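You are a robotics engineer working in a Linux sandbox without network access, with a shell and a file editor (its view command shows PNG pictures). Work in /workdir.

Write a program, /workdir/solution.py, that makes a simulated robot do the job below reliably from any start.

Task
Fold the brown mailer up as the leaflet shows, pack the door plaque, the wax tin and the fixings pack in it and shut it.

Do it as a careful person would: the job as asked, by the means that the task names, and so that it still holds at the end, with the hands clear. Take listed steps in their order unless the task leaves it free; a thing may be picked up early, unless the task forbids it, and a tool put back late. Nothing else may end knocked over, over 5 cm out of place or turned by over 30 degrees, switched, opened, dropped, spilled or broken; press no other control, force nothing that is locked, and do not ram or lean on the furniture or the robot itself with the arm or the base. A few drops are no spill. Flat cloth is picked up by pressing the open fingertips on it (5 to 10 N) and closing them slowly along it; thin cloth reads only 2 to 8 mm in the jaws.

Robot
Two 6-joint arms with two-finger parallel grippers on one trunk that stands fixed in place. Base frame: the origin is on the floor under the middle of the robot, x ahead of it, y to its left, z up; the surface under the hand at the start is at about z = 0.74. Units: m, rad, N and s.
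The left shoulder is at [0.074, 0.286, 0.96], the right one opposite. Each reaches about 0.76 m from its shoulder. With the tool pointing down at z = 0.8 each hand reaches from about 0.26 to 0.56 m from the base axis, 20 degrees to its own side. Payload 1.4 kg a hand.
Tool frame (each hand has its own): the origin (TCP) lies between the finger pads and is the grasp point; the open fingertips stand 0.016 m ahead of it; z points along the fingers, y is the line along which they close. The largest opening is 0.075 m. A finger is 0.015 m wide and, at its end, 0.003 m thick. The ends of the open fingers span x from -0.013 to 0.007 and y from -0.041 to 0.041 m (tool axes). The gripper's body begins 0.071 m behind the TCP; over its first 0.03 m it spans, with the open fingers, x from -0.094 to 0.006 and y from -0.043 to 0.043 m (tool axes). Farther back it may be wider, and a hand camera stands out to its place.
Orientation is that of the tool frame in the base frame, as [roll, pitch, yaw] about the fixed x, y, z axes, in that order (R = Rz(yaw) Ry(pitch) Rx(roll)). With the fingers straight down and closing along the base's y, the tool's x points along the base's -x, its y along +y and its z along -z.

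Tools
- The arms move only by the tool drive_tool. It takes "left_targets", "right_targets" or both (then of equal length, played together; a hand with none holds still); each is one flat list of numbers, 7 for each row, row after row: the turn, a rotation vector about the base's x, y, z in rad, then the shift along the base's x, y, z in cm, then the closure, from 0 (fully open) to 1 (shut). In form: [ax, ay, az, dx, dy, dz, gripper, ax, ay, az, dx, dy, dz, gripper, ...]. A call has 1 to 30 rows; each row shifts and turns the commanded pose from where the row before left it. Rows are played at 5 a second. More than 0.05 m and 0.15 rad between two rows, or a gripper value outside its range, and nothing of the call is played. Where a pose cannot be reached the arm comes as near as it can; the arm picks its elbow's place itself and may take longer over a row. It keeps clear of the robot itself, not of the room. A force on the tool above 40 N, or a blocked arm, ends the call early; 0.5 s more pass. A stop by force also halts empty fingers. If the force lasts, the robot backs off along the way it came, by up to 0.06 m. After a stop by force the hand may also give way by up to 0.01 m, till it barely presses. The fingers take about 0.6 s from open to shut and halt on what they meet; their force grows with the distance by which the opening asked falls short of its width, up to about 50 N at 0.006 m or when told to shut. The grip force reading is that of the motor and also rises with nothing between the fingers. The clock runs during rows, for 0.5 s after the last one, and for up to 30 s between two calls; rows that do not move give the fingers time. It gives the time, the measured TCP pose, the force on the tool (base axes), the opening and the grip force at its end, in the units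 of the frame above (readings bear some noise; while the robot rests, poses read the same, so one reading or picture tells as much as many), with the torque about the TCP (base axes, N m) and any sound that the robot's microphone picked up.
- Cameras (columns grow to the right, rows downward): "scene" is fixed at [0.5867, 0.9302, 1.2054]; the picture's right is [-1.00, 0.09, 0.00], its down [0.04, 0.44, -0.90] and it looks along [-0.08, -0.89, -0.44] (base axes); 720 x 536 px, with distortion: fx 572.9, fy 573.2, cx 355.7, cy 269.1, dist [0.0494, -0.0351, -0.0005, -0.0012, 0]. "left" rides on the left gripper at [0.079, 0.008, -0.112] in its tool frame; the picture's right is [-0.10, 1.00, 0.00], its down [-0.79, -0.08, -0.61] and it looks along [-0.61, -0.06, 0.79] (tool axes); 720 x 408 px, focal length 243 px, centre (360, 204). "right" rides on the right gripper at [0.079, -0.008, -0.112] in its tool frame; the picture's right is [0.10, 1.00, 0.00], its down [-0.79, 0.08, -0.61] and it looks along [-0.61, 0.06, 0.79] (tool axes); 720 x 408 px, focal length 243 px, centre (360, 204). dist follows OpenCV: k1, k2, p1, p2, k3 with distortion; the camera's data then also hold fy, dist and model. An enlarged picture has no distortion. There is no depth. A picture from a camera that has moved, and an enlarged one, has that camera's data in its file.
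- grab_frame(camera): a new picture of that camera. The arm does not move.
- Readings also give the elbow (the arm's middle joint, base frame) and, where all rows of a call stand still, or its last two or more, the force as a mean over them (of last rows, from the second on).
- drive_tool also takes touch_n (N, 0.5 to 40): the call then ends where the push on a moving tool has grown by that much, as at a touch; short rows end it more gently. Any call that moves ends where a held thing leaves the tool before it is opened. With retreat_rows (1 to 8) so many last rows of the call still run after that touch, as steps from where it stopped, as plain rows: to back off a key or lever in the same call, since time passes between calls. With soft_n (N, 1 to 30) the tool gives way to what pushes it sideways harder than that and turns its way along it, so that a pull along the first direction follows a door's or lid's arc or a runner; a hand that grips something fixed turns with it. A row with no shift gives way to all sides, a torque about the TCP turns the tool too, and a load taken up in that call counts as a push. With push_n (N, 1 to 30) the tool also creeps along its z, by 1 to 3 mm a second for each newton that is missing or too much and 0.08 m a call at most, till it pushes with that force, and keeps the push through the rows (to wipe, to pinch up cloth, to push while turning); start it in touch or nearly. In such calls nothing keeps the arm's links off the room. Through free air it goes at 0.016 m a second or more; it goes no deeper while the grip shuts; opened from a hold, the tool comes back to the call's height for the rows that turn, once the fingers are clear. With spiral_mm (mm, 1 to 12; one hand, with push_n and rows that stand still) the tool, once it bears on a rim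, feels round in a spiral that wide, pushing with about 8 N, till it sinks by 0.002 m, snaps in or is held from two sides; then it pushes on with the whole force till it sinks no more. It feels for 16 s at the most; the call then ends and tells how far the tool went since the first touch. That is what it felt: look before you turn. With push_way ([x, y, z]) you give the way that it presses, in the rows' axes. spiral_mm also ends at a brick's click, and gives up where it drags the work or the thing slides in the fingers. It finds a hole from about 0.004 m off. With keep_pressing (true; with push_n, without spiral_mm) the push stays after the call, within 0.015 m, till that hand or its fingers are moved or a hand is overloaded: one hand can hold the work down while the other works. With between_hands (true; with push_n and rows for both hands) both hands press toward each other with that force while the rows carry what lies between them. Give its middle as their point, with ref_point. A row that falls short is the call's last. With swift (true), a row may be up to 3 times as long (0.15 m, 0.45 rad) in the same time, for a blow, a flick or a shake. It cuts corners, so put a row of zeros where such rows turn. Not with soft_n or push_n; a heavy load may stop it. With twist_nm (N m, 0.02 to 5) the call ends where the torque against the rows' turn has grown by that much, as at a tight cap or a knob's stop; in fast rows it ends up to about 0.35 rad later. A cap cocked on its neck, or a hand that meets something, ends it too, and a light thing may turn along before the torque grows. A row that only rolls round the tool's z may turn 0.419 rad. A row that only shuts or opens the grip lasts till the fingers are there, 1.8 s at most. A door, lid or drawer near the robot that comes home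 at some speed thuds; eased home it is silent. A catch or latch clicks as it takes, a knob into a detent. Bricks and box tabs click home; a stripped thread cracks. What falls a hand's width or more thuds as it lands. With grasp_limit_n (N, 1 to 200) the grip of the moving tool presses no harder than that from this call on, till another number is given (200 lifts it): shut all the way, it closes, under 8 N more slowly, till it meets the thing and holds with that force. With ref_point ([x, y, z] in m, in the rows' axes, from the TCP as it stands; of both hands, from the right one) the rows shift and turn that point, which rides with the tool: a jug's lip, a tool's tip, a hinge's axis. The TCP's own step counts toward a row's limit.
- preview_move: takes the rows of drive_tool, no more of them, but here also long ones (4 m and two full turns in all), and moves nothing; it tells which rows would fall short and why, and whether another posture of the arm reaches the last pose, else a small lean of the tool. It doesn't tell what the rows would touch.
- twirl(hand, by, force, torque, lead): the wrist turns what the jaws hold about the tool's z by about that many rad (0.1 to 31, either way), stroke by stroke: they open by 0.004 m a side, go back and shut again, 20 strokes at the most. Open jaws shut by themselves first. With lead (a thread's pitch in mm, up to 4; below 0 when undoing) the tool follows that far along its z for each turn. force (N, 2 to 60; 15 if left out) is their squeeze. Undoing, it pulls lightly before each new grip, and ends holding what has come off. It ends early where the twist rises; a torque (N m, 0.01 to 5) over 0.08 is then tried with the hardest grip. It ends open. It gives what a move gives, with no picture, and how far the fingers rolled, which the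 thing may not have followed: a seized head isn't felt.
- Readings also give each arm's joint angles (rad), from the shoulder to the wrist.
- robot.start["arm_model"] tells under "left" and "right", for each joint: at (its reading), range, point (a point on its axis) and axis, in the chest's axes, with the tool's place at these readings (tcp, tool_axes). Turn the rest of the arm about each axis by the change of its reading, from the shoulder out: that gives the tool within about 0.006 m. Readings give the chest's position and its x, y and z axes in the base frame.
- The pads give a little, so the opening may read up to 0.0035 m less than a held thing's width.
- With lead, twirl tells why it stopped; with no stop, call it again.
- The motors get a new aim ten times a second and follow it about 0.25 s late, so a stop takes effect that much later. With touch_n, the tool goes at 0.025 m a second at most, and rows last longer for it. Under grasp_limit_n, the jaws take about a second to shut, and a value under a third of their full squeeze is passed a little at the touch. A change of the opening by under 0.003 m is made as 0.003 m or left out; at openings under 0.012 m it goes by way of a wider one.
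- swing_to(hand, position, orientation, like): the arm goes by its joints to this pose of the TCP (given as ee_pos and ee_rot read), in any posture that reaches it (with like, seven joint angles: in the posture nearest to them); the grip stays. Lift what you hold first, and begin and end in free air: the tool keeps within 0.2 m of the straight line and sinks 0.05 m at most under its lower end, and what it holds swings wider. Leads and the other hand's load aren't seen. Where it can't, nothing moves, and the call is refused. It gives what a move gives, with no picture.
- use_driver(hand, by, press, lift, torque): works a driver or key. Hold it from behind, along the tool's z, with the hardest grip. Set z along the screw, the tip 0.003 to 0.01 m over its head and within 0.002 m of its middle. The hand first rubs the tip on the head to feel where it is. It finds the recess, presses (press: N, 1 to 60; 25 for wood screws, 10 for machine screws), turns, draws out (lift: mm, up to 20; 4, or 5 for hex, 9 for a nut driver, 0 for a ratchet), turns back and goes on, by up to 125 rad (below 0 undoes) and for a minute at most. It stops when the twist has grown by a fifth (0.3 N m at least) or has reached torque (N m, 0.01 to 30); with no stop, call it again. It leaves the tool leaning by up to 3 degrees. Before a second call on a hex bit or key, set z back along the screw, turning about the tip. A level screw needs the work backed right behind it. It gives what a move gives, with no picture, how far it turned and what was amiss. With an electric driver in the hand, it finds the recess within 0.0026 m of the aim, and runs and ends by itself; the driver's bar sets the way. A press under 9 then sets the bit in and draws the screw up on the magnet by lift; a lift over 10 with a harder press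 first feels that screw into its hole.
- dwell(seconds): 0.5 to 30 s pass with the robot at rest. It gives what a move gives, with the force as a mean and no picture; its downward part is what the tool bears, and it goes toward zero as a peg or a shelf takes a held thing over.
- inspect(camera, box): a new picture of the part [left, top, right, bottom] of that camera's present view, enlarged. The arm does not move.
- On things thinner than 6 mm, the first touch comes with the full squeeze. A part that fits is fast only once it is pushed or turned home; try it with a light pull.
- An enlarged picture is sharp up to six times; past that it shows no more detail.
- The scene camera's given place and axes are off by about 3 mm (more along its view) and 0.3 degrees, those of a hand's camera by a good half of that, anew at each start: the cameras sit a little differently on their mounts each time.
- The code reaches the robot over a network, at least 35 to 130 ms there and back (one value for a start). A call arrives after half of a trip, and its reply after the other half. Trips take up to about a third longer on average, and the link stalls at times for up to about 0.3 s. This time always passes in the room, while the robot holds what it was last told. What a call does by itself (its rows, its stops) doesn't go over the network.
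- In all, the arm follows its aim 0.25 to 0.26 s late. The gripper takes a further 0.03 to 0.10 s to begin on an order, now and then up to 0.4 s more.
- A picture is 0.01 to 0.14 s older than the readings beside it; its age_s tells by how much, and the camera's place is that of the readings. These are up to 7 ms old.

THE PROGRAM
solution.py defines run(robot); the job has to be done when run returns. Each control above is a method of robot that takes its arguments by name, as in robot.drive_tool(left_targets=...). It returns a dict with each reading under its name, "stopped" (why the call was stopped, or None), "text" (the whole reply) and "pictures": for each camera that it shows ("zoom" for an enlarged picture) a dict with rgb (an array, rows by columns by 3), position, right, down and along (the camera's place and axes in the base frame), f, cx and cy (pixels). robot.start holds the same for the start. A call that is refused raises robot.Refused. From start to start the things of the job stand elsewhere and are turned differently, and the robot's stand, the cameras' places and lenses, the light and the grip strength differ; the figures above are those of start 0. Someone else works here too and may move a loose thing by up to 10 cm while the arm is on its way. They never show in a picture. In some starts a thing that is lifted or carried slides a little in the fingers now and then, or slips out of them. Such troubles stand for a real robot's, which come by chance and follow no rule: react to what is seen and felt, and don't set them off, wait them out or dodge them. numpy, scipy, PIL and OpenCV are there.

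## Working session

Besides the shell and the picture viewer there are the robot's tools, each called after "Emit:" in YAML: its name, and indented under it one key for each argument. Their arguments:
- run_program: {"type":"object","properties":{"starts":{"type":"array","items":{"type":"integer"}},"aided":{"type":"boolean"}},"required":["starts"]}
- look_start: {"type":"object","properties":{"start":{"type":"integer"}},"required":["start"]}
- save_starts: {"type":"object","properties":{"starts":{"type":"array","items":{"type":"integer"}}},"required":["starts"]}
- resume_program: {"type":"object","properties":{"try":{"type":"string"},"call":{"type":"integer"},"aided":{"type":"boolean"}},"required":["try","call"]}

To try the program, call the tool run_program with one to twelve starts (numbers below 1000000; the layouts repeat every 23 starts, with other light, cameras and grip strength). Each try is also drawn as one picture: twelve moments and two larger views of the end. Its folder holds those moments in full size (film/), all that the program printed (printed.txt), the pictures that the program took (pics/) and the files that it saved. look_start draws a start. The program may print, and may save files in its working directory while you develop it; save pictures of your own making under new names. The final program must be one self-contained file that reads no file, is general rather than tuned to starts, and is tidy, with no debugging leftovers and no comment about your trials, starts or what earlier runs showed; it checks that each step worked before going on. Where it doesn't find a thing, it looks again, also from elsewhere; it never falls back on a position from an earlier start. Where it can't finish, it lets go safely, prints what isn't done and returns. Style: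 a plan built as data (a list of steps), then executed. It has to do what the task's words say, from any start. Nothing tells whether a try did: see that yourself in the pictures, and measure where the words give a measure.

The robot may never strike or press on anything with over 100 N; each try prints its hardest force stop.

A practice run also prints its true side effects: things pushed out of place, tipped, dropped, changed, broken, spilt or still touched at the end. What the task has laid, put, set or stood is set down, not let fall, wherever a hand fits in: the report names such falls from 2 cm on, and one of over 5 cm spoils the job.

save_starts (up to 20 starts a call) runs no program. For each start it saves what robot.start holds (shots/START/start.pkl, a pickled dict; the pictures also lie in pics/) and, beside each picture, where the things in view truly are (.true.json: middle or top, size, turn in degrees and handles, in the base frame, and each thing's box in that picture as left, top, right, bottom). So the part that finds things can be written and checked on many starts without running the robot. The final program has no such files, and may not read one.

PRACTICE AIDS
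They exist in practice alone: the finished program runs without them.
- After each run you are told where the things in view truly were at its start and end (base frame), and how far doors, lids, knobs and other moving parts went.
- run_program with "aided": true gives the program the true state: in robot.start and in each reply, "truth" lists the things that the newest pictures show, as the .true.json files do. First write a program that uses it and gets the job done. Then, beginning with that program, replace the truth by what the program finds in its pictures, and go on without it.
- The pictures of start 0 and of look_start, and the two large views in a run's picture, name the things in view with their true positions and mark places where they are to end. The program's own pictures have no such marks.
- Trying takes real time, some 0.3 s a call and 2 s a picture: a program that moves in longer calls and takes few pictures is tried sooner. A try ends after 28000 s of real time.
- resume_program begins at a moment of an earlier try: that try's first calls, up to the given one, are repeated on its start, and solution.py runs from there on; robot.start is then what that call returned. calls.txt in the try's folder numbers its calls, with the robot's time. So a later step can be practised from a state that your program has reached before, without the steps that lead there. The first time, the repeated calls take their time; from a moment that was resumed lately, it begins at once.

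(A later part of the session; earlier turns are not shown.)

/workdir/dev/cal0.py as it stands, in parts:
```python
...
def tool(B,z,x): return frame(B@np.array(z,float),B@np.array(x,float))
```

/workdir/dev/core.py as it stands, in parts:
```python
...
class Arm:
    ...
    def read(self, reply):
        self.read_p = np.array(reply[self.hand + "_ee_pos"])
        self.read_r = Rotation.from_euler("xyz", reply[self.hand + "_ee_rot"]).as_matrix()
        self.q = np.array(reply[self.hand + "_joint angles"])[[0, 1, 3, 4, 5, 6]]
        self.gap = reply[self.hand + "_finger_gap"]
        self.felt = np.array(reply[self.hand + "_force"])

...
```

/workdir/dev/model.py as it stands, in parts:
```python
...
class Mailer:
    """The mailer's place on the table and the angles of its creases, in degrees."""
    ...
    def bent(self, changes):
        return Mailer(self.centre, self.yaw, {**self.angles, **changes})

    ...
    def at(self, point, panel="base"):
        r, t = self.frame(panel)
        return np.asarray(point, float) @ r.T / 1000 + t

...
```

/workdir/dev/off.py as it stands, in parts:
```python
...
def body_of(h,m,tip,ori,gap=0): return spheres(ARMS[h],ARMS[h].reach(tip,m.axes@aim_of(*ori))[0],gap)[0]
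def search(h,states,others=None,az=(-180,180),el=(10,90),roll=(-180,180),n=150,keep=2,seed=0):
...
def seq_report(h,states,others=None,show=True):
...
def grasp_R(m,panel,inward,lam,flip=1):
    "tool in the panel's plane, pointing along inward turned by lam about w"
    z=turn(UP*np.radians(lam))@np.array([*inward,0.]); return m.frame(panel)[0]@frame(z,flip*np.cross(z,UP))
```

```bash
cd /workdir; cat > o1.py <<'E'
exec(open('dev/off.py').read())
m=Mailer((.39,.20),-18)
hold=(92,34,-90); hp=m.at([10,-62,1.5]); H=body_of('right',m,hp,hold)
for A in((14,30),(45,70),(90,110),(125,142)):
    search('left',[(k,k.at([-140,218,-6],'lid'),0,('left wing',)) for k in [m.bent({'back':a}) for a in A]],[H]*5,az=(-100,50),el=(5,75),roll=(-130,130),keep=3,n=200)
m=m.bent({'back':85,'lid':3})
for u in(-60,0,60): print(u,[(lam,seq_report('left',[(k,k.at([u,316,0],'tuck'),grasp_R(k,'tuck',(0,-1),lam),25,('tuck',)) for k in [m.bent({'back':a}) for a in(85,70)]],None,False)) for lam in(10,20,30,40,50)])
E
time python3 o1.py | sed 's/np.float64//g'
```

```text
left [((6.4), [50, 68, 79]), ((6.4), [49, 70, 93]), ((6.3), [40, 75, 37])]
    0 [-0.3  0.2  2.6 -0.   1.7 -1.2] {'left wing': 9}
    1 [-0.3  0.   2.5  0.2  1.7 -1.1] {'left wing': 9}
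left [((4.6), [50, 57, 32]), ((4.6), [-33, 13, -130]), ((4.2), [50, 52, 71])]
    0 [-0.3 -0.2  2.6  0.2  1.7 -0.3] {'left wing': 9}
    1 [-0.  -0.4  2.6  0.5  1.9 -0.1] {'left wing': 7}
left [((12.1), [-58, 43, -35]), ((12.1), [-59, 42, -34]), ((11.7), [-65, 40, 130])]
    0 [-0.5  0.1  2.2  1.2  0.8 -1.4] {'left wing': 15}
    1 [-0.4 -0.1  2.4  1.   0.8 -1.1] {'left wing': 15}
left [((13.5), [-90, 52, -23]), ((13.4), [-88, 54, -48]), ((13.2), [-89, 42, -92])]
    0 [-0.   0.   2.3  1.1  0.9 -1.6] {'left wing': 16}
    1 [ 0.1  0.   2.4  0.9  0.9 -1.4] {'left wing': 17}
-60 [(10, (8, 'joint3', 1)), (20, (17, 'tuck', 0)), (30, (16, 'tuck', 0)), (40, (15, 'tuck', 0)), (50, (15, 'tuck', 0))]
0 [(10, (1, 'joint3', 1)), (20, (17, 'tuck', 0)), (30, (16, 'tuck', 0)), (40, (15, 'tuck', 0)), (50, (13, 'tuck', 0))]
60 [(10, (-31, 'joint3', 1)), (20, (14, 'joint3', 1)), (30, (16, 'tuck', 0)), (40, (15, 'tuck', 0)), (50, (1, 'tuck', 0))]
real	0m27.310s
user	0m25.182s
sys	0m1.361s
```

```bash
cd /workdir; cat > o1.py <<'E'
exec(open('dev/off.py').read())
m=Mailer((.39,.20),-18)
hold=(92,34,-90); hp=m.at([30,-62,1.5]); H=body_of('right',m,hp,hold)
A=(20,35,50,70,90,110,125,142)
for pt in([-72,305,-6],):
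 for K in ([(-10,12,-90),(-35,25,-90),(-65,52,-50)],[(-10,12,-90),(-25,25,-100),(-60,55,-70)],[(0,12,-90),(-30,20,-90),(-70,50,-70)]):
  print(K); seq_report('left',[(k,k.at(pt,'tuck'),k.tool(*[np.interp(a,[20,85,135],c) for c in zip(*K)]),0,('tuck',)) for a in A for k in[m.bent({'back':a,'lid':5})]],H)
E
time python3 o1.py | sed 's/np.float64//g'
```

```text
[(-10, 12, -90), (-35, 25, -90), (-65, 52, -50)]
    0 [-1.   0.8  2.  -0.1  0.2  0.5] {'tuck': 3, 'joint4': 15}
    1 [-0.9  0.6  1.9  0.4  0.3  0.2] {'tuck': 4, 'joint4': 17}
    2 [-0.9  0.4  1.9  0.8  0.3 -0. ] {'tuck': 4, 'joint4': 19}
    3 [-0.8  0.2  2.   0.9  0.4 -0. ] {'tuck': 9}
    4 [-0.5 -0.   2.2  0.9  0.5  0.1] {'tuck': 11}
    5 [-0.2 -0.2  2.2  0.8  0.7  0. ] {'tuck': 12}
    6 [ 0.1 -0.1  2.2  0.7  0.9 -0.1] {'tuck': 14}
    7 [ 0.4 -0.   2.3  0.5  1.  -0.1] {'tuck': 15}
[(-10, 12, -90), (-25, 25, -100), (-60, 55, -70)]
    0 [-1.   0.8  2.  -0.1  0.2  0.5] {'tuck': 3, 'joint4': 15}
    1 [-0.9  0.6  2.   0.3  0.3  0.3] {'tuck': 4, 'joint4': 17}
    2 [-0.9  0.4  2.1  0.5  0.3  0.3] {'tuck': 3, 'joint4': 20}
    3 [-0.8  0.1  2.2  0.6  0.4  0.4] {'tuck': 7}
    4 [-0.6 -0.2  2.4  0.6  0.5  0.5] {'tuck': 10}
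    5 [-0.2 -0.2  2.3  0.7  0.8  0.4] {'tuck': 11}
    6 [ 0.1 -0.2  2.3  0.7  0.9  0.3] {'tuck': 13}
    7 [ 0.4 -0.   2.3  0.5  1.1  0.3] {'tuck': 15}
[(0, 12, -90), (-30, 20, -90), (-70, 50, -70)]
    0 [-1.   0.8  2.3 -0.8  0.3  0.9] {'tuck': 4}
    1 [-1.   0.5  2.2 -0.2  0.3  0.7] {'tuck': 4, 'joint4': 19}
    2 [-0.9  0.3  2.2  0.2  0.3  0.4] {'tuck': 4, 'joint4': 18}
    3 [-0.8  0.1  2.2  0.6  0.3  0.2] {'tuck': 8}
    4 [-0.6 -0.1  2.3  0.7  0.4  0.2] {'tuck': 11}
    5 [-0.2 -0.1  2.2  0.8  0.6  0.1] {'tuck': 12}
    6 [ 0.1 -0.1  2.2  0.7  0.8  0.1] {'tuck': 14}
    7 [0.3 0.  2.3 0.5 0.9 0.1] {'tuck': 15}
real	0m1.234s
user	0m1.074s
sys	0m0.143s
```

```bash
cd /workdir && ls && ls dev && wc -l dev/*.py && cat b.sh last.sh
```

```text
E6.pkl
O6.pkl
S.pkl
__pycache__
an1.py
an10.py
an2.py
an3.py
an4.py
an5.py
an6.py
an7.py
an8.py
an9.py
b.sh
dev
geo.py
last.sh
mk.sh
o1.py
pics
rect.py
runs
shots
solution.py
start0
v
aid.py
base.py
cal0.py
core.py
dbg.py
e1.py
e2.py
e3.py
e4.py
e5.py
e6.py
e7.py
e8.py
geom.py
kin.py
model.py
off.py
steps.py
vis0.py
vis1.py
x.py
   33 dev/aid.py
   66 dev/base.py
   39 dev/cal0.py
  285 dev/core.py
   64 dev/dbg.py
   15 dev/e1.py
   21 dev/e2.py
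   28 dev/e3.py
   14 dev/e4.py
   17 dev/e5.py
   14 dev/e6.py
   13 dev/e7.py
   35 dev/e8.py
   35 dev/geom.py
   26 dev/kin.py
   71 dev/model.py
   71 dev/off.py
  113 dev/steps.py
   20 dev/vis0.py
   13 dev/vis1.py
    9 dev/x.py
 1002 total
#!/bin/bash
cd /workdir; cat dev/core.py dev/model.py dev/steps.py dev/dbg.py dev/vis1.py dev/cal0.py dev/aid.py ${1:-dev/x.py} > solution.py; python3 -m py_compile solution.py
#!/bin/bash
# prints newest log and builds contact sheet v/a.jpg of the z*.jpg pictures
cd /workdir; D=${3:-$(ls -dt runs/*/ | head -1)}; echo $D; cat $D/log.txt; tail -n 6 $D/printed.txt | cut -c1-300
python3 - $D ${1:-4} ${2:-400} <<'P'
import sys,glob,cv2,numpy as np
fs=sorted(glob.glob(sys.argv[1]+'/z*.jpg'));n=int(sys.argv[2]);w=int(sys.argv[3]);h=w*3//4
def fit(i):
    s=min(w/i.shape[1],h/i.shape[0]);i=cv2.resize(i,None,fx=s,fy=s,interpolation=cv2.INTER_AREA);o=np.zeros((h,w,3),'u1');o[:i.shape[0],:i.shape[1]]=i[:h,:w];return (255*(o/255)**.8).astype('u1')
I=[fit(cv2.imread(f)) for f in fs]
if I:
    I+=[I[0]*0]*(-len(I)%n);cv2.imwrite('/workdir/v/a.jpg',np.vstack([np.hstack(I[i:i+n]) for i in range(0,len(I),n)]))
P
```

```bash
cd /workdir && cat dev/core.py dev/model.py
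```

```text
import cv2
import numpy as np
from scipy.optimize import least_squares
from scipy.spatial.transform import Rotation

HANDS = ("left", "right")
TABLE = 0.74
UP = np.array([0.0, 0.0, 1.0])
TIP = np.array([-0.002, 0.0, 0.016])
STIFFNESS = np.array([80.0, 80.0, 80.0, 10.0, 10.0, 10.0])
FRICTION = np.array([0.0035, 0.009, 0.008, 0.013, 0.015, 0.013])
FRICTION_PER_NM = np.array([0.0, 0.0013, 0.001, 0.0, 0.0, 0.0])
FLEX = np.array([0.0, 0.0005, 0.001, 0.007, 0.007, 0.0])


class Trouble(Exception):
    """A step could not be done."""


def turn(vector):
    angle = np.sqrt(vector[0] ** 2 + vector[1] ** 2 + vector[2] ** 2)
    if angle < 1e-12:
        return np.eye(3)
    x, y, z = vector[0] / angle, vector[1] / angle, vector[2] / angle
    k = np.array([[0, -z, y], [z, 0, -x], [-y, x, 0]])
    return np.eye(3) + np.sin(angle) * k + (1 - np.cos(angle)) * k @ k


def turn_of(matrix):
    return Rotation.from_matrix(matrix).as_rotvec()


def unit(vector):
    vector = np.asarray(vector, float)
    return vector / np.linalg.norm(vector)


def cross(a, b):
    return np.stack([a[..., 1] * b[..., 2] - a[..., 2] * b[..., 1],
                     a[..., 2] * b[..., 0] - a[..., 0] * b[..., 2],
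                     a[..., 0] * b[..., 1] - a[..., 1] * b[..., 0]], -1)


def frame(z, x):
    """Tool axes with the fingers along z and the camera's side toward x."""
    z = unit(z)
    x = unit(np.asarray(x, float) - z * (z @ x))
    return np.column_stack([x, cross(z, x), z])


def camera_of(picture):
    axes = np.column_stack([picture["right"], picture["down"], picture["along"]])
    return np.array(picture["position"], float), Rotation.from_matrix(axes).as_matrix()


class Arm:
    """One arm: its kinematics as read, the correction to where it truly is, and its command."""

    PRIOR = np.array([.01, .015, .015, .08, .06, .06] + [.02] * 3 + [.008] * 3 + [.0018] * 3 + [.003] * 3)

    def __init__(self, hand, start):
        self.hand = hand
        model, used = start["arm_model"][hand], [0, 1, 3, 4, 5, 6]
        chest, axes = np.array(start["chest position"]), np.array(start["chest axes"], float).T
        self.q0 = np.array(model["at"])[used]
        self.low, self.high = np.array(model["range"])[used].T
        self.points = np.array(model["point"])[used] @ axes.T + chest
        self.axes = np.array([unit(axes @ a) for a in np.array(model["axis"])[used]])
        self.p0 = axes @ model["tcp"] + chest
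        self.r0 = Rotation.from_matrix(axes @ np.array(model["tool_axes"]).T).as_matrix()
        self.error = np.zeros(18)
        self.read(start)
        self.command = (self.read_p, self.read_r)
        self.aim, self.lean, self.force = self.q.copy(), np.zeros(6), np.zeros(6)
        self.trim, self.drift, self.haste = np.zeros(6), np.zeros(6), 2.0
        self.grip = 0.0
        place, axes = camera_of(start["pictures"][hand])
        self.mount = (self.read_r.T @ (place - self.read_p), self.read_r.T @ axes)

    def read(self, reply):
        self.read_p = np.array(reply[self.hand + "_ee_pos"])
        self.read_r = Rotation.from_euler("xyz", reply[self.hand + "_ee_rot"]).as_matrix()
        self.q = np.array(reply[self.hand + "_joint angles"])[[0, 1, 3, 4, 5, 6]]
        self.gap = reply[self.hand + "_finger_gap"]
        self.felt = np.array(reply[self.hand + "_force"])

    def chain(self, q):
        """TCP, tool axes, and each joint's point and axis, as the motors tell them."""
        r, t = np.eye(3), np.zeros(3)
        points, axes = np.zeros((6, 3)), np.zeros((6, 3))
        for i in range(6):
            axes[i], points[i] = r @ self.axes[i], r @ self.points[i] + t
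            r = r @ turn(self.axes[i] * (q[i] - self.q0[i]))
            t = points[i] - r @ self.points[i]
        return r @ self.p0 + t, r @ self.r0, points, axes

    def weight(self, q):
        """The torque that the arm's own weight puts on each joint."""
        p, r, points, axes = self.chain(q)
        centres = np.array([points[1], (points[1] + points[2]) / 2, (points[2] + points[3]) / 2,
                            points[4], points[4], p + r @ [-0.04, 0, -0.12]])
        masses = np.array([0, 1.2, 1.0, 0.45, 0, 1.0])
        levers = np.cumsum((masses[:, None] * centres)[::-1], 0)[::-1]
        levers -= np.cumsum(masses[::-1])[::-1, None] * points
        return (cross(levers, -9.8 * UP) * axes).sum(1)

    def pose(self, q=None, error=None, sag=None):
        """Where the fingertips truly are and how they lie, with the joints' points and axes."""
        q = self.q if q is None else q
        error = self.error if error is None else error
        sag = FLEX * self.weight(q) if sag is None else sag
        p, r, points, axes = self.chain(q + error[:6] + sag)
        tilt, foot = turn(error[9:12]), self.points[0]
        tip = foot + error[6:9] + tilt @ (p + r @ TIP - foot)
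        return tip, tilt @ r, foot + error[6:9] + (points - foot) @ tilt.T, axes @ tilt.T

    def camera(self, q=None, error=None, sag=None):
        error = self.error if error is None else error
        tip, r = self.pose(q, error, sag)[:2]
        return tip + r @ (self.mount[0] + error[12:15] - TIP), r @ turn(error[15:18]) @ self.mount[1]

    def solve(self, tip, r, q, rounds=25):
        """Joint readings that put the fingertips at this pose, and by how much they miss it."""
        scale = np.array([1, 1, 1, 0.1, 0.1, 0.1])
        low, high = self.low + 0.04, self.high - 0.04
        q = np.clip(q, low, high)
        for _ in range(rounds):
            at, axes_now, points, axes = self.pose(q)
            miss = np.r_[tip - at, turn_of(r @ axes_now.T)] * scale
            if miss @ miss < 1e-8:
                break
            jac = np.vstack([cross(axes, at - points).T, axes.T]) * scale[:, None]
            pull = jac.T @ miss
            jac[:, ((q <= low) & (pull < 0)) | ((q >= high) & (pull > 0))] = 0
            step = np.linalg.solve(jac.T @ jac + 2e-5 * np.eye(6), jac.T @ miss)
            q = np.clip(q + step * min(1, 0.4 / (np.abs(step).max() + 1e-9)), low, high)
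            if np.abs(step).max() < 2e-4:
                break
        return q, float(np.linalg.norm(miss))

    def reach(self, tip, r):
        """Like solve, but from the arm's usual posture, whatever it is in now."""
        way = tip - self.points[0]
        swing = np.arctan2(way[1], way[0]) * self.axes[0][2]
        best = None
        for roll in (0.0, 1.5, -1.5):
            found = self.solve(tip, r, np.array([swing, 0.5, 1.6, 0.7, 1.57, roll]), 40)
            best = found if best is None or found[1] < best[1] else best
            if best[1] < 1e-3:
                break
        return best

    def band(self, q):
        return FRICTION + FRICTION_PER_NM * np.abs(self.weight(q))

    def order(self, q, force):
        """The pose to command so that the joints come to q against their friction and push with force."""
        moved = q - self.aim
        self.drift = np.clip(self.drift + moved / 0.003, -1, 1)
        self.lean = self.lean + np.clip(self.drift - self.lean, -self.haste, self.haste)
        self.aim, self.force = q, force
        tip, _, points, axes = self.pose(q)
        push = (cross(axes, tip - points) @ force[:3] + axes @ force[3:]) / STIFFNESS
        aim = q + self.lean * self.band(q) + push + self.trim
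        return self.chain(np.clip(aim, self.low + 0.005, self.high - 0.005))[:2]


class Way:
    """A waypoint of the fingertips; what is left out stays as it was."""

    def __init__(self, tip=None, axes=None, grip=None, force=None, step=0.012):
        self.tip, self.axes, self.grip, self.force, self.step = tip, axes, grip, force, step


class Body:
    """Both arms, moved along paths of their fingertips."""

    def __init__(self, robot):
        self.robot = robot
        self.arms = {hand: Arm(hand, robot.start) for hand in HANDS}
        self.heard = ""

    def take(self, reply):
        for arm in self.arms.values():
            arm.read(reply)
        self.reply = reply

    def play(self, tracks, **options):
        """Drive the hands through their lists of (joints, grip, force), side by side."""
        count = max(len(track) for track in tracks.values())
        rows = {hand: [] for hand in tracks}
        for i in range(count):
            moves, parts = {}, 1
            for hand, track in tracks.items():
                arm = self.arms[hand]
                q, arm.grip, force = track[min(i, len(track) - 1)]
                p, r = arm.order(q, force)
                spin, shift = turn_of(r @ arm.command[1].T), p - arm.command[0]
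                arm.command = (p, r)
                moves[hand] = np.r_[spin, shift * 100]
                parts = max(parts, int(np.linalg.norm(spin) / 0.148) + 1, int(np.linalg.norm(shift) / 0.049) + 1)
            for hand, move in moves.items():
                rows[hand] += [[*map(float, move / parts), float(self.arms[hand].grip)]] * parts
        total = len(rows[hand])
        for first in range(0, total, 30):
            targets = {hand + "_targets": sum(rows[hand][first:first + 30], []) for hand in rows}
            self.take(self.robot.drive_tool(**targets, **options))
            if self.reply["stopped"]:
                raise Trouble("the move was stopped: " + self.reply["stopped"])
            if "out of reach" in self.reply["text"]:
                raise Trouble("a pose was out of reach")

    def trace(self, hand, ways, counts=None):
        """Joint targets along straight lines between waypoints."""
        arm = self.arms[hand]
        q, grip, force = arm.aim, arm.grip, arm.force
        tip, r = arm.pose(q)[:2]
        legs = []
        for k, way in enumerate(ways):
            to_tip = tip if way.tip is None else np.asarray(way.tip, float)
            to_r = r if way.axes is None else way.axes
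            to_grip = grip if way.grip is None else way.grip
            to_force = force if way.force is None else np.r_[way.force, 0, 0, 0][:6]
            spin = turn_of(to_r @ r.T)
            count = max(1, int(np.ceil(max(np.linalg.norm(to_tip - tip) / way.step, abs(to_grip - grip) / 0.34,
                                           np.linalg.norm(spin) / min(0.12, 9 * way.step)) - 1e-3)))
            count = max(count, counts[k]) if counts else count
            leg = []
            for t in np.arange(1, count + 1) / count:
                q, miss = arm.solve(tip + (to_tip - tip) * t, turn(spin * t) @ r, q)
                self.worst = max(getattr(self, "worst", 0), miss)
                leg.append((q, grip + (to_grip - grip) * t, force + (to_force - force) * t))
            legs.append(leg)
            tip, r, grip, force = to_tip, to_r, to_grip, to_force
        return legs

    def move(self, options=None, **paths):
        """Move one hand or both along waypoints; both reach their k-th waypoint together."""
        counts = None
        if len(paths) > 1:
            longest = max(len(ways) for ways in paths.values())
            paths = {hand: list(ways) + [Way()] * (longest - len(ways)) for hand, ways in paths.items()}
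            counts = np.max([[len(leg) for leg in self.trace(*item)] for item in paths.items()], 0).tolist()
        self.play({hand: sum(self.trace(hand, ways, counts), []) for hand, ways in paths.items()}, **(options or {}))

    def flight(self, hand, tip, r, grip=None, floor=0.0):
        """Joint targets for a way through free air that keeps the wrist in range and stays above floor."""
        arm = self.arms[hand]
        goal, miss = arm.reach(tip, r)
        self.worst = max(getattr(self, "worst", 0), miss)
        start, q = arm.pose(arm.aim)[0], arm.aim
        grip = arm.grip if grip is None else grip
        corners = [start, np.r_[start[:2], max(start[2], floor)], np.r_[tip[:2], max(tip[2], floor)], tip]
        track = []
        for k in range(3):
            a, b = corners[k], corners[k + 1]
            spin = np.abs(goal - arm.aim)[[0, 3, 4, 5]].max() if k == 1 else 0
            count = int(np.ceil(max(np.linalg.norm(b - a) / 0.035, spin / 0.12)))
            for t in np.arange(1, count + 1) / max(count, 1):
                guide = arm.aim + (goal - arm.aim) * (0, t, 1)[k]
                q = arm.solve(a + (b - a) * t, arm.pose(guide)[1], guide)[0]
                track.append((q, grip if k else arm.grip, np.zeros(6)))
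        return track + [(goal, grip, np.zeros(6))]

    def fly(self, floor=0.0, **goals):
        self.play({hand: self.flight(hand, *goal, floor=floor) for hand, goal in goals.items()})

    def settle(self, *hands, within=0.001):
        """Nudge the joints that friction has left short of their aim."""
        for _ in range(3):
            tracks = {}
            for hand in hands:
                arm = self.arms[hand]
                if np.linalg.norm(arm.pose()[0] - arm.pose(arm.aim)[0]) > within:
                    short = arm.aim - arm.q
                    far = np.abs(short) > np.array([0.0015, 0.0015, 0.0015, 0.003, 0.003, 0.006])
                    same = np.sign(short) == np.sign(arm.lean)
                    arm.trim = np.clip(arm.trim + np.where(far & same, short, 0), -0.03, 0.03)
                    arm.drift = np.where(far, np.sign(short), arm.lean)
                    tracks[hand] = [(arm.aim, arm.grip, arm.force)]
            if not tracks:
                break
            self.play(tracks)
        for hand in hands:
            self.arms[hand].trim = np.zeros(6)


# The blank in millimetres: u along its length, v toward the lid, w up from the middle of the card.
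# Each panel has its parent, the direction in which it leaves its crease, the crease's place and its outline.
def mirrored(half):
    return half + [(-u, v) for u, v in reversed(half) if u]


PANELS = {
    "base": (None, None, 0, mirrored([(108.4, -66.4), (108.4, 66.4)])),
    "front": ("base", (0, -1), 66.4, mirrored([(0, -128.5), (6, -130.3), (10, -134.5), (11, -139.5),
                                               (104.9, -139.5), (104.9, -66.4)])),
    "back": ("base", (0, 1), 66.4, mirrored([(104.9, 66.4), (104.9, 139.5)])),
    "lid": ("back", (0, 1), 139.5, mirrored([(97, 139.5), (97, 269)])),
    "tuck": ("lid", (0, 1), 269, mirrored([(92.5, 269), (92.5, 316), (90, 326), (83, 333), (73, 336)])),
}
EAR = [(104.9, 69.5), (163, 69.5), (167.5, 74), (167.5, 122), (142, 135), (104.9, 137.5)]
WING = [(97, 141), (110, 144), (120, 149), (131, 158), (140, 168), (151, 181), (161.5, 197), (161.5, 240), (97, 263)]
INNER = [(188.2, -64), (259.5, -61), (259.5, -47), (263, -45), (263, -26), (259.5, -24),
         (259.5, 24), (263, 26), (263, 45), (259.5, 47), (259.5, 61), (188.2, 64)]
SIDES = {"right": 1, "left": -1}
for side, sign in SIDES.items():
    for name, parent, crease, outline in (
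            ("front ear", "front", 104.9, [(u, -v) for u, v in reversed(EAR)]),
            ("back ear", "back", 104.9, EAR),
            ("wing", "lid", 97, WING),
            ("outer", "base", 108.4, [(108.4, -68), (181.3, -68), (181.3, 68), (108.4, 68)]),
            ("top", side + " outer", 181.3, [(181.3, -64), (188.2, -64), (188.2, 64), (181.3, 64)]),
            ("inner", side + " top", 188.2, INNER)):
        PANELS[f"{side} {name}"] = (parent, (sign, 0), crease, [(sign * u, v) for u, v in outline[::sign]])
HALF_CARD = 1.5


class Mailer:
    """The mailer's place on the table and the angles of its creases, in degrees."""

    def __init__(self, centre, yaw, angles=None):
        self.centre, self.yaw = np.array([centre[0], centre[1], TABLE + HALF_CARD / 1000]), yaw
        self.angles = dict.fromkeys(PANELS, 0.0) if angles is None else angles
        self.axes = turn(UP * np.radians(yaw))
        self.frames = {}

    def bent(self, changes):
        return Mailer(self.centre, self.yaw, {**self.angles, **changes})

    def frame(self, panel):
        """The turn and shift that take a point of the flat blank to where it is on this panel."""
        if panel not in self.frames:
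            parent, way, crease, _ = PANELS[panel]
            r, t = self.axes, self.centre
            if parent:
                r, t = self.frame(parent)
                fold = turn(np.array([way[1], -way[0], 0]) * np.radians(self.angles[panel]))
                pivot = np.array([way[0], way[1], 0]) * crease / 1000
                r, t = r @ fold, t + r @ (pivot - fold @ pivot)
            self.frames[panel] = r, t
        return self.frames[panel]

    def at(self, point, panel="base"):
        r, t = self.frame(panel)
        return np.asarray(point, float) @ r.T / 1000 + t

    def along(self, way, panel="base"):
        return self.frame(panel)[0] @ np.asarray(way, float)

    def tool(self, heading, dip, roll, panel="base"):
        """Fingers that point along heading (from u toward v) and dip, rolled from having the camera beneath them."""
        heading, dip, roll = np.radians([heading, dip, roll])
        level = np.array([np.cos(heading), np.sin(heading), 0])
        z, x = level * np.cos(dip) - UP * np.sin(dip), -level * np.sin(dip) - UP * np.cos(dip)
        return self.frame(panel)[0] @ turn(z * roll) @ frame(z, x)
```

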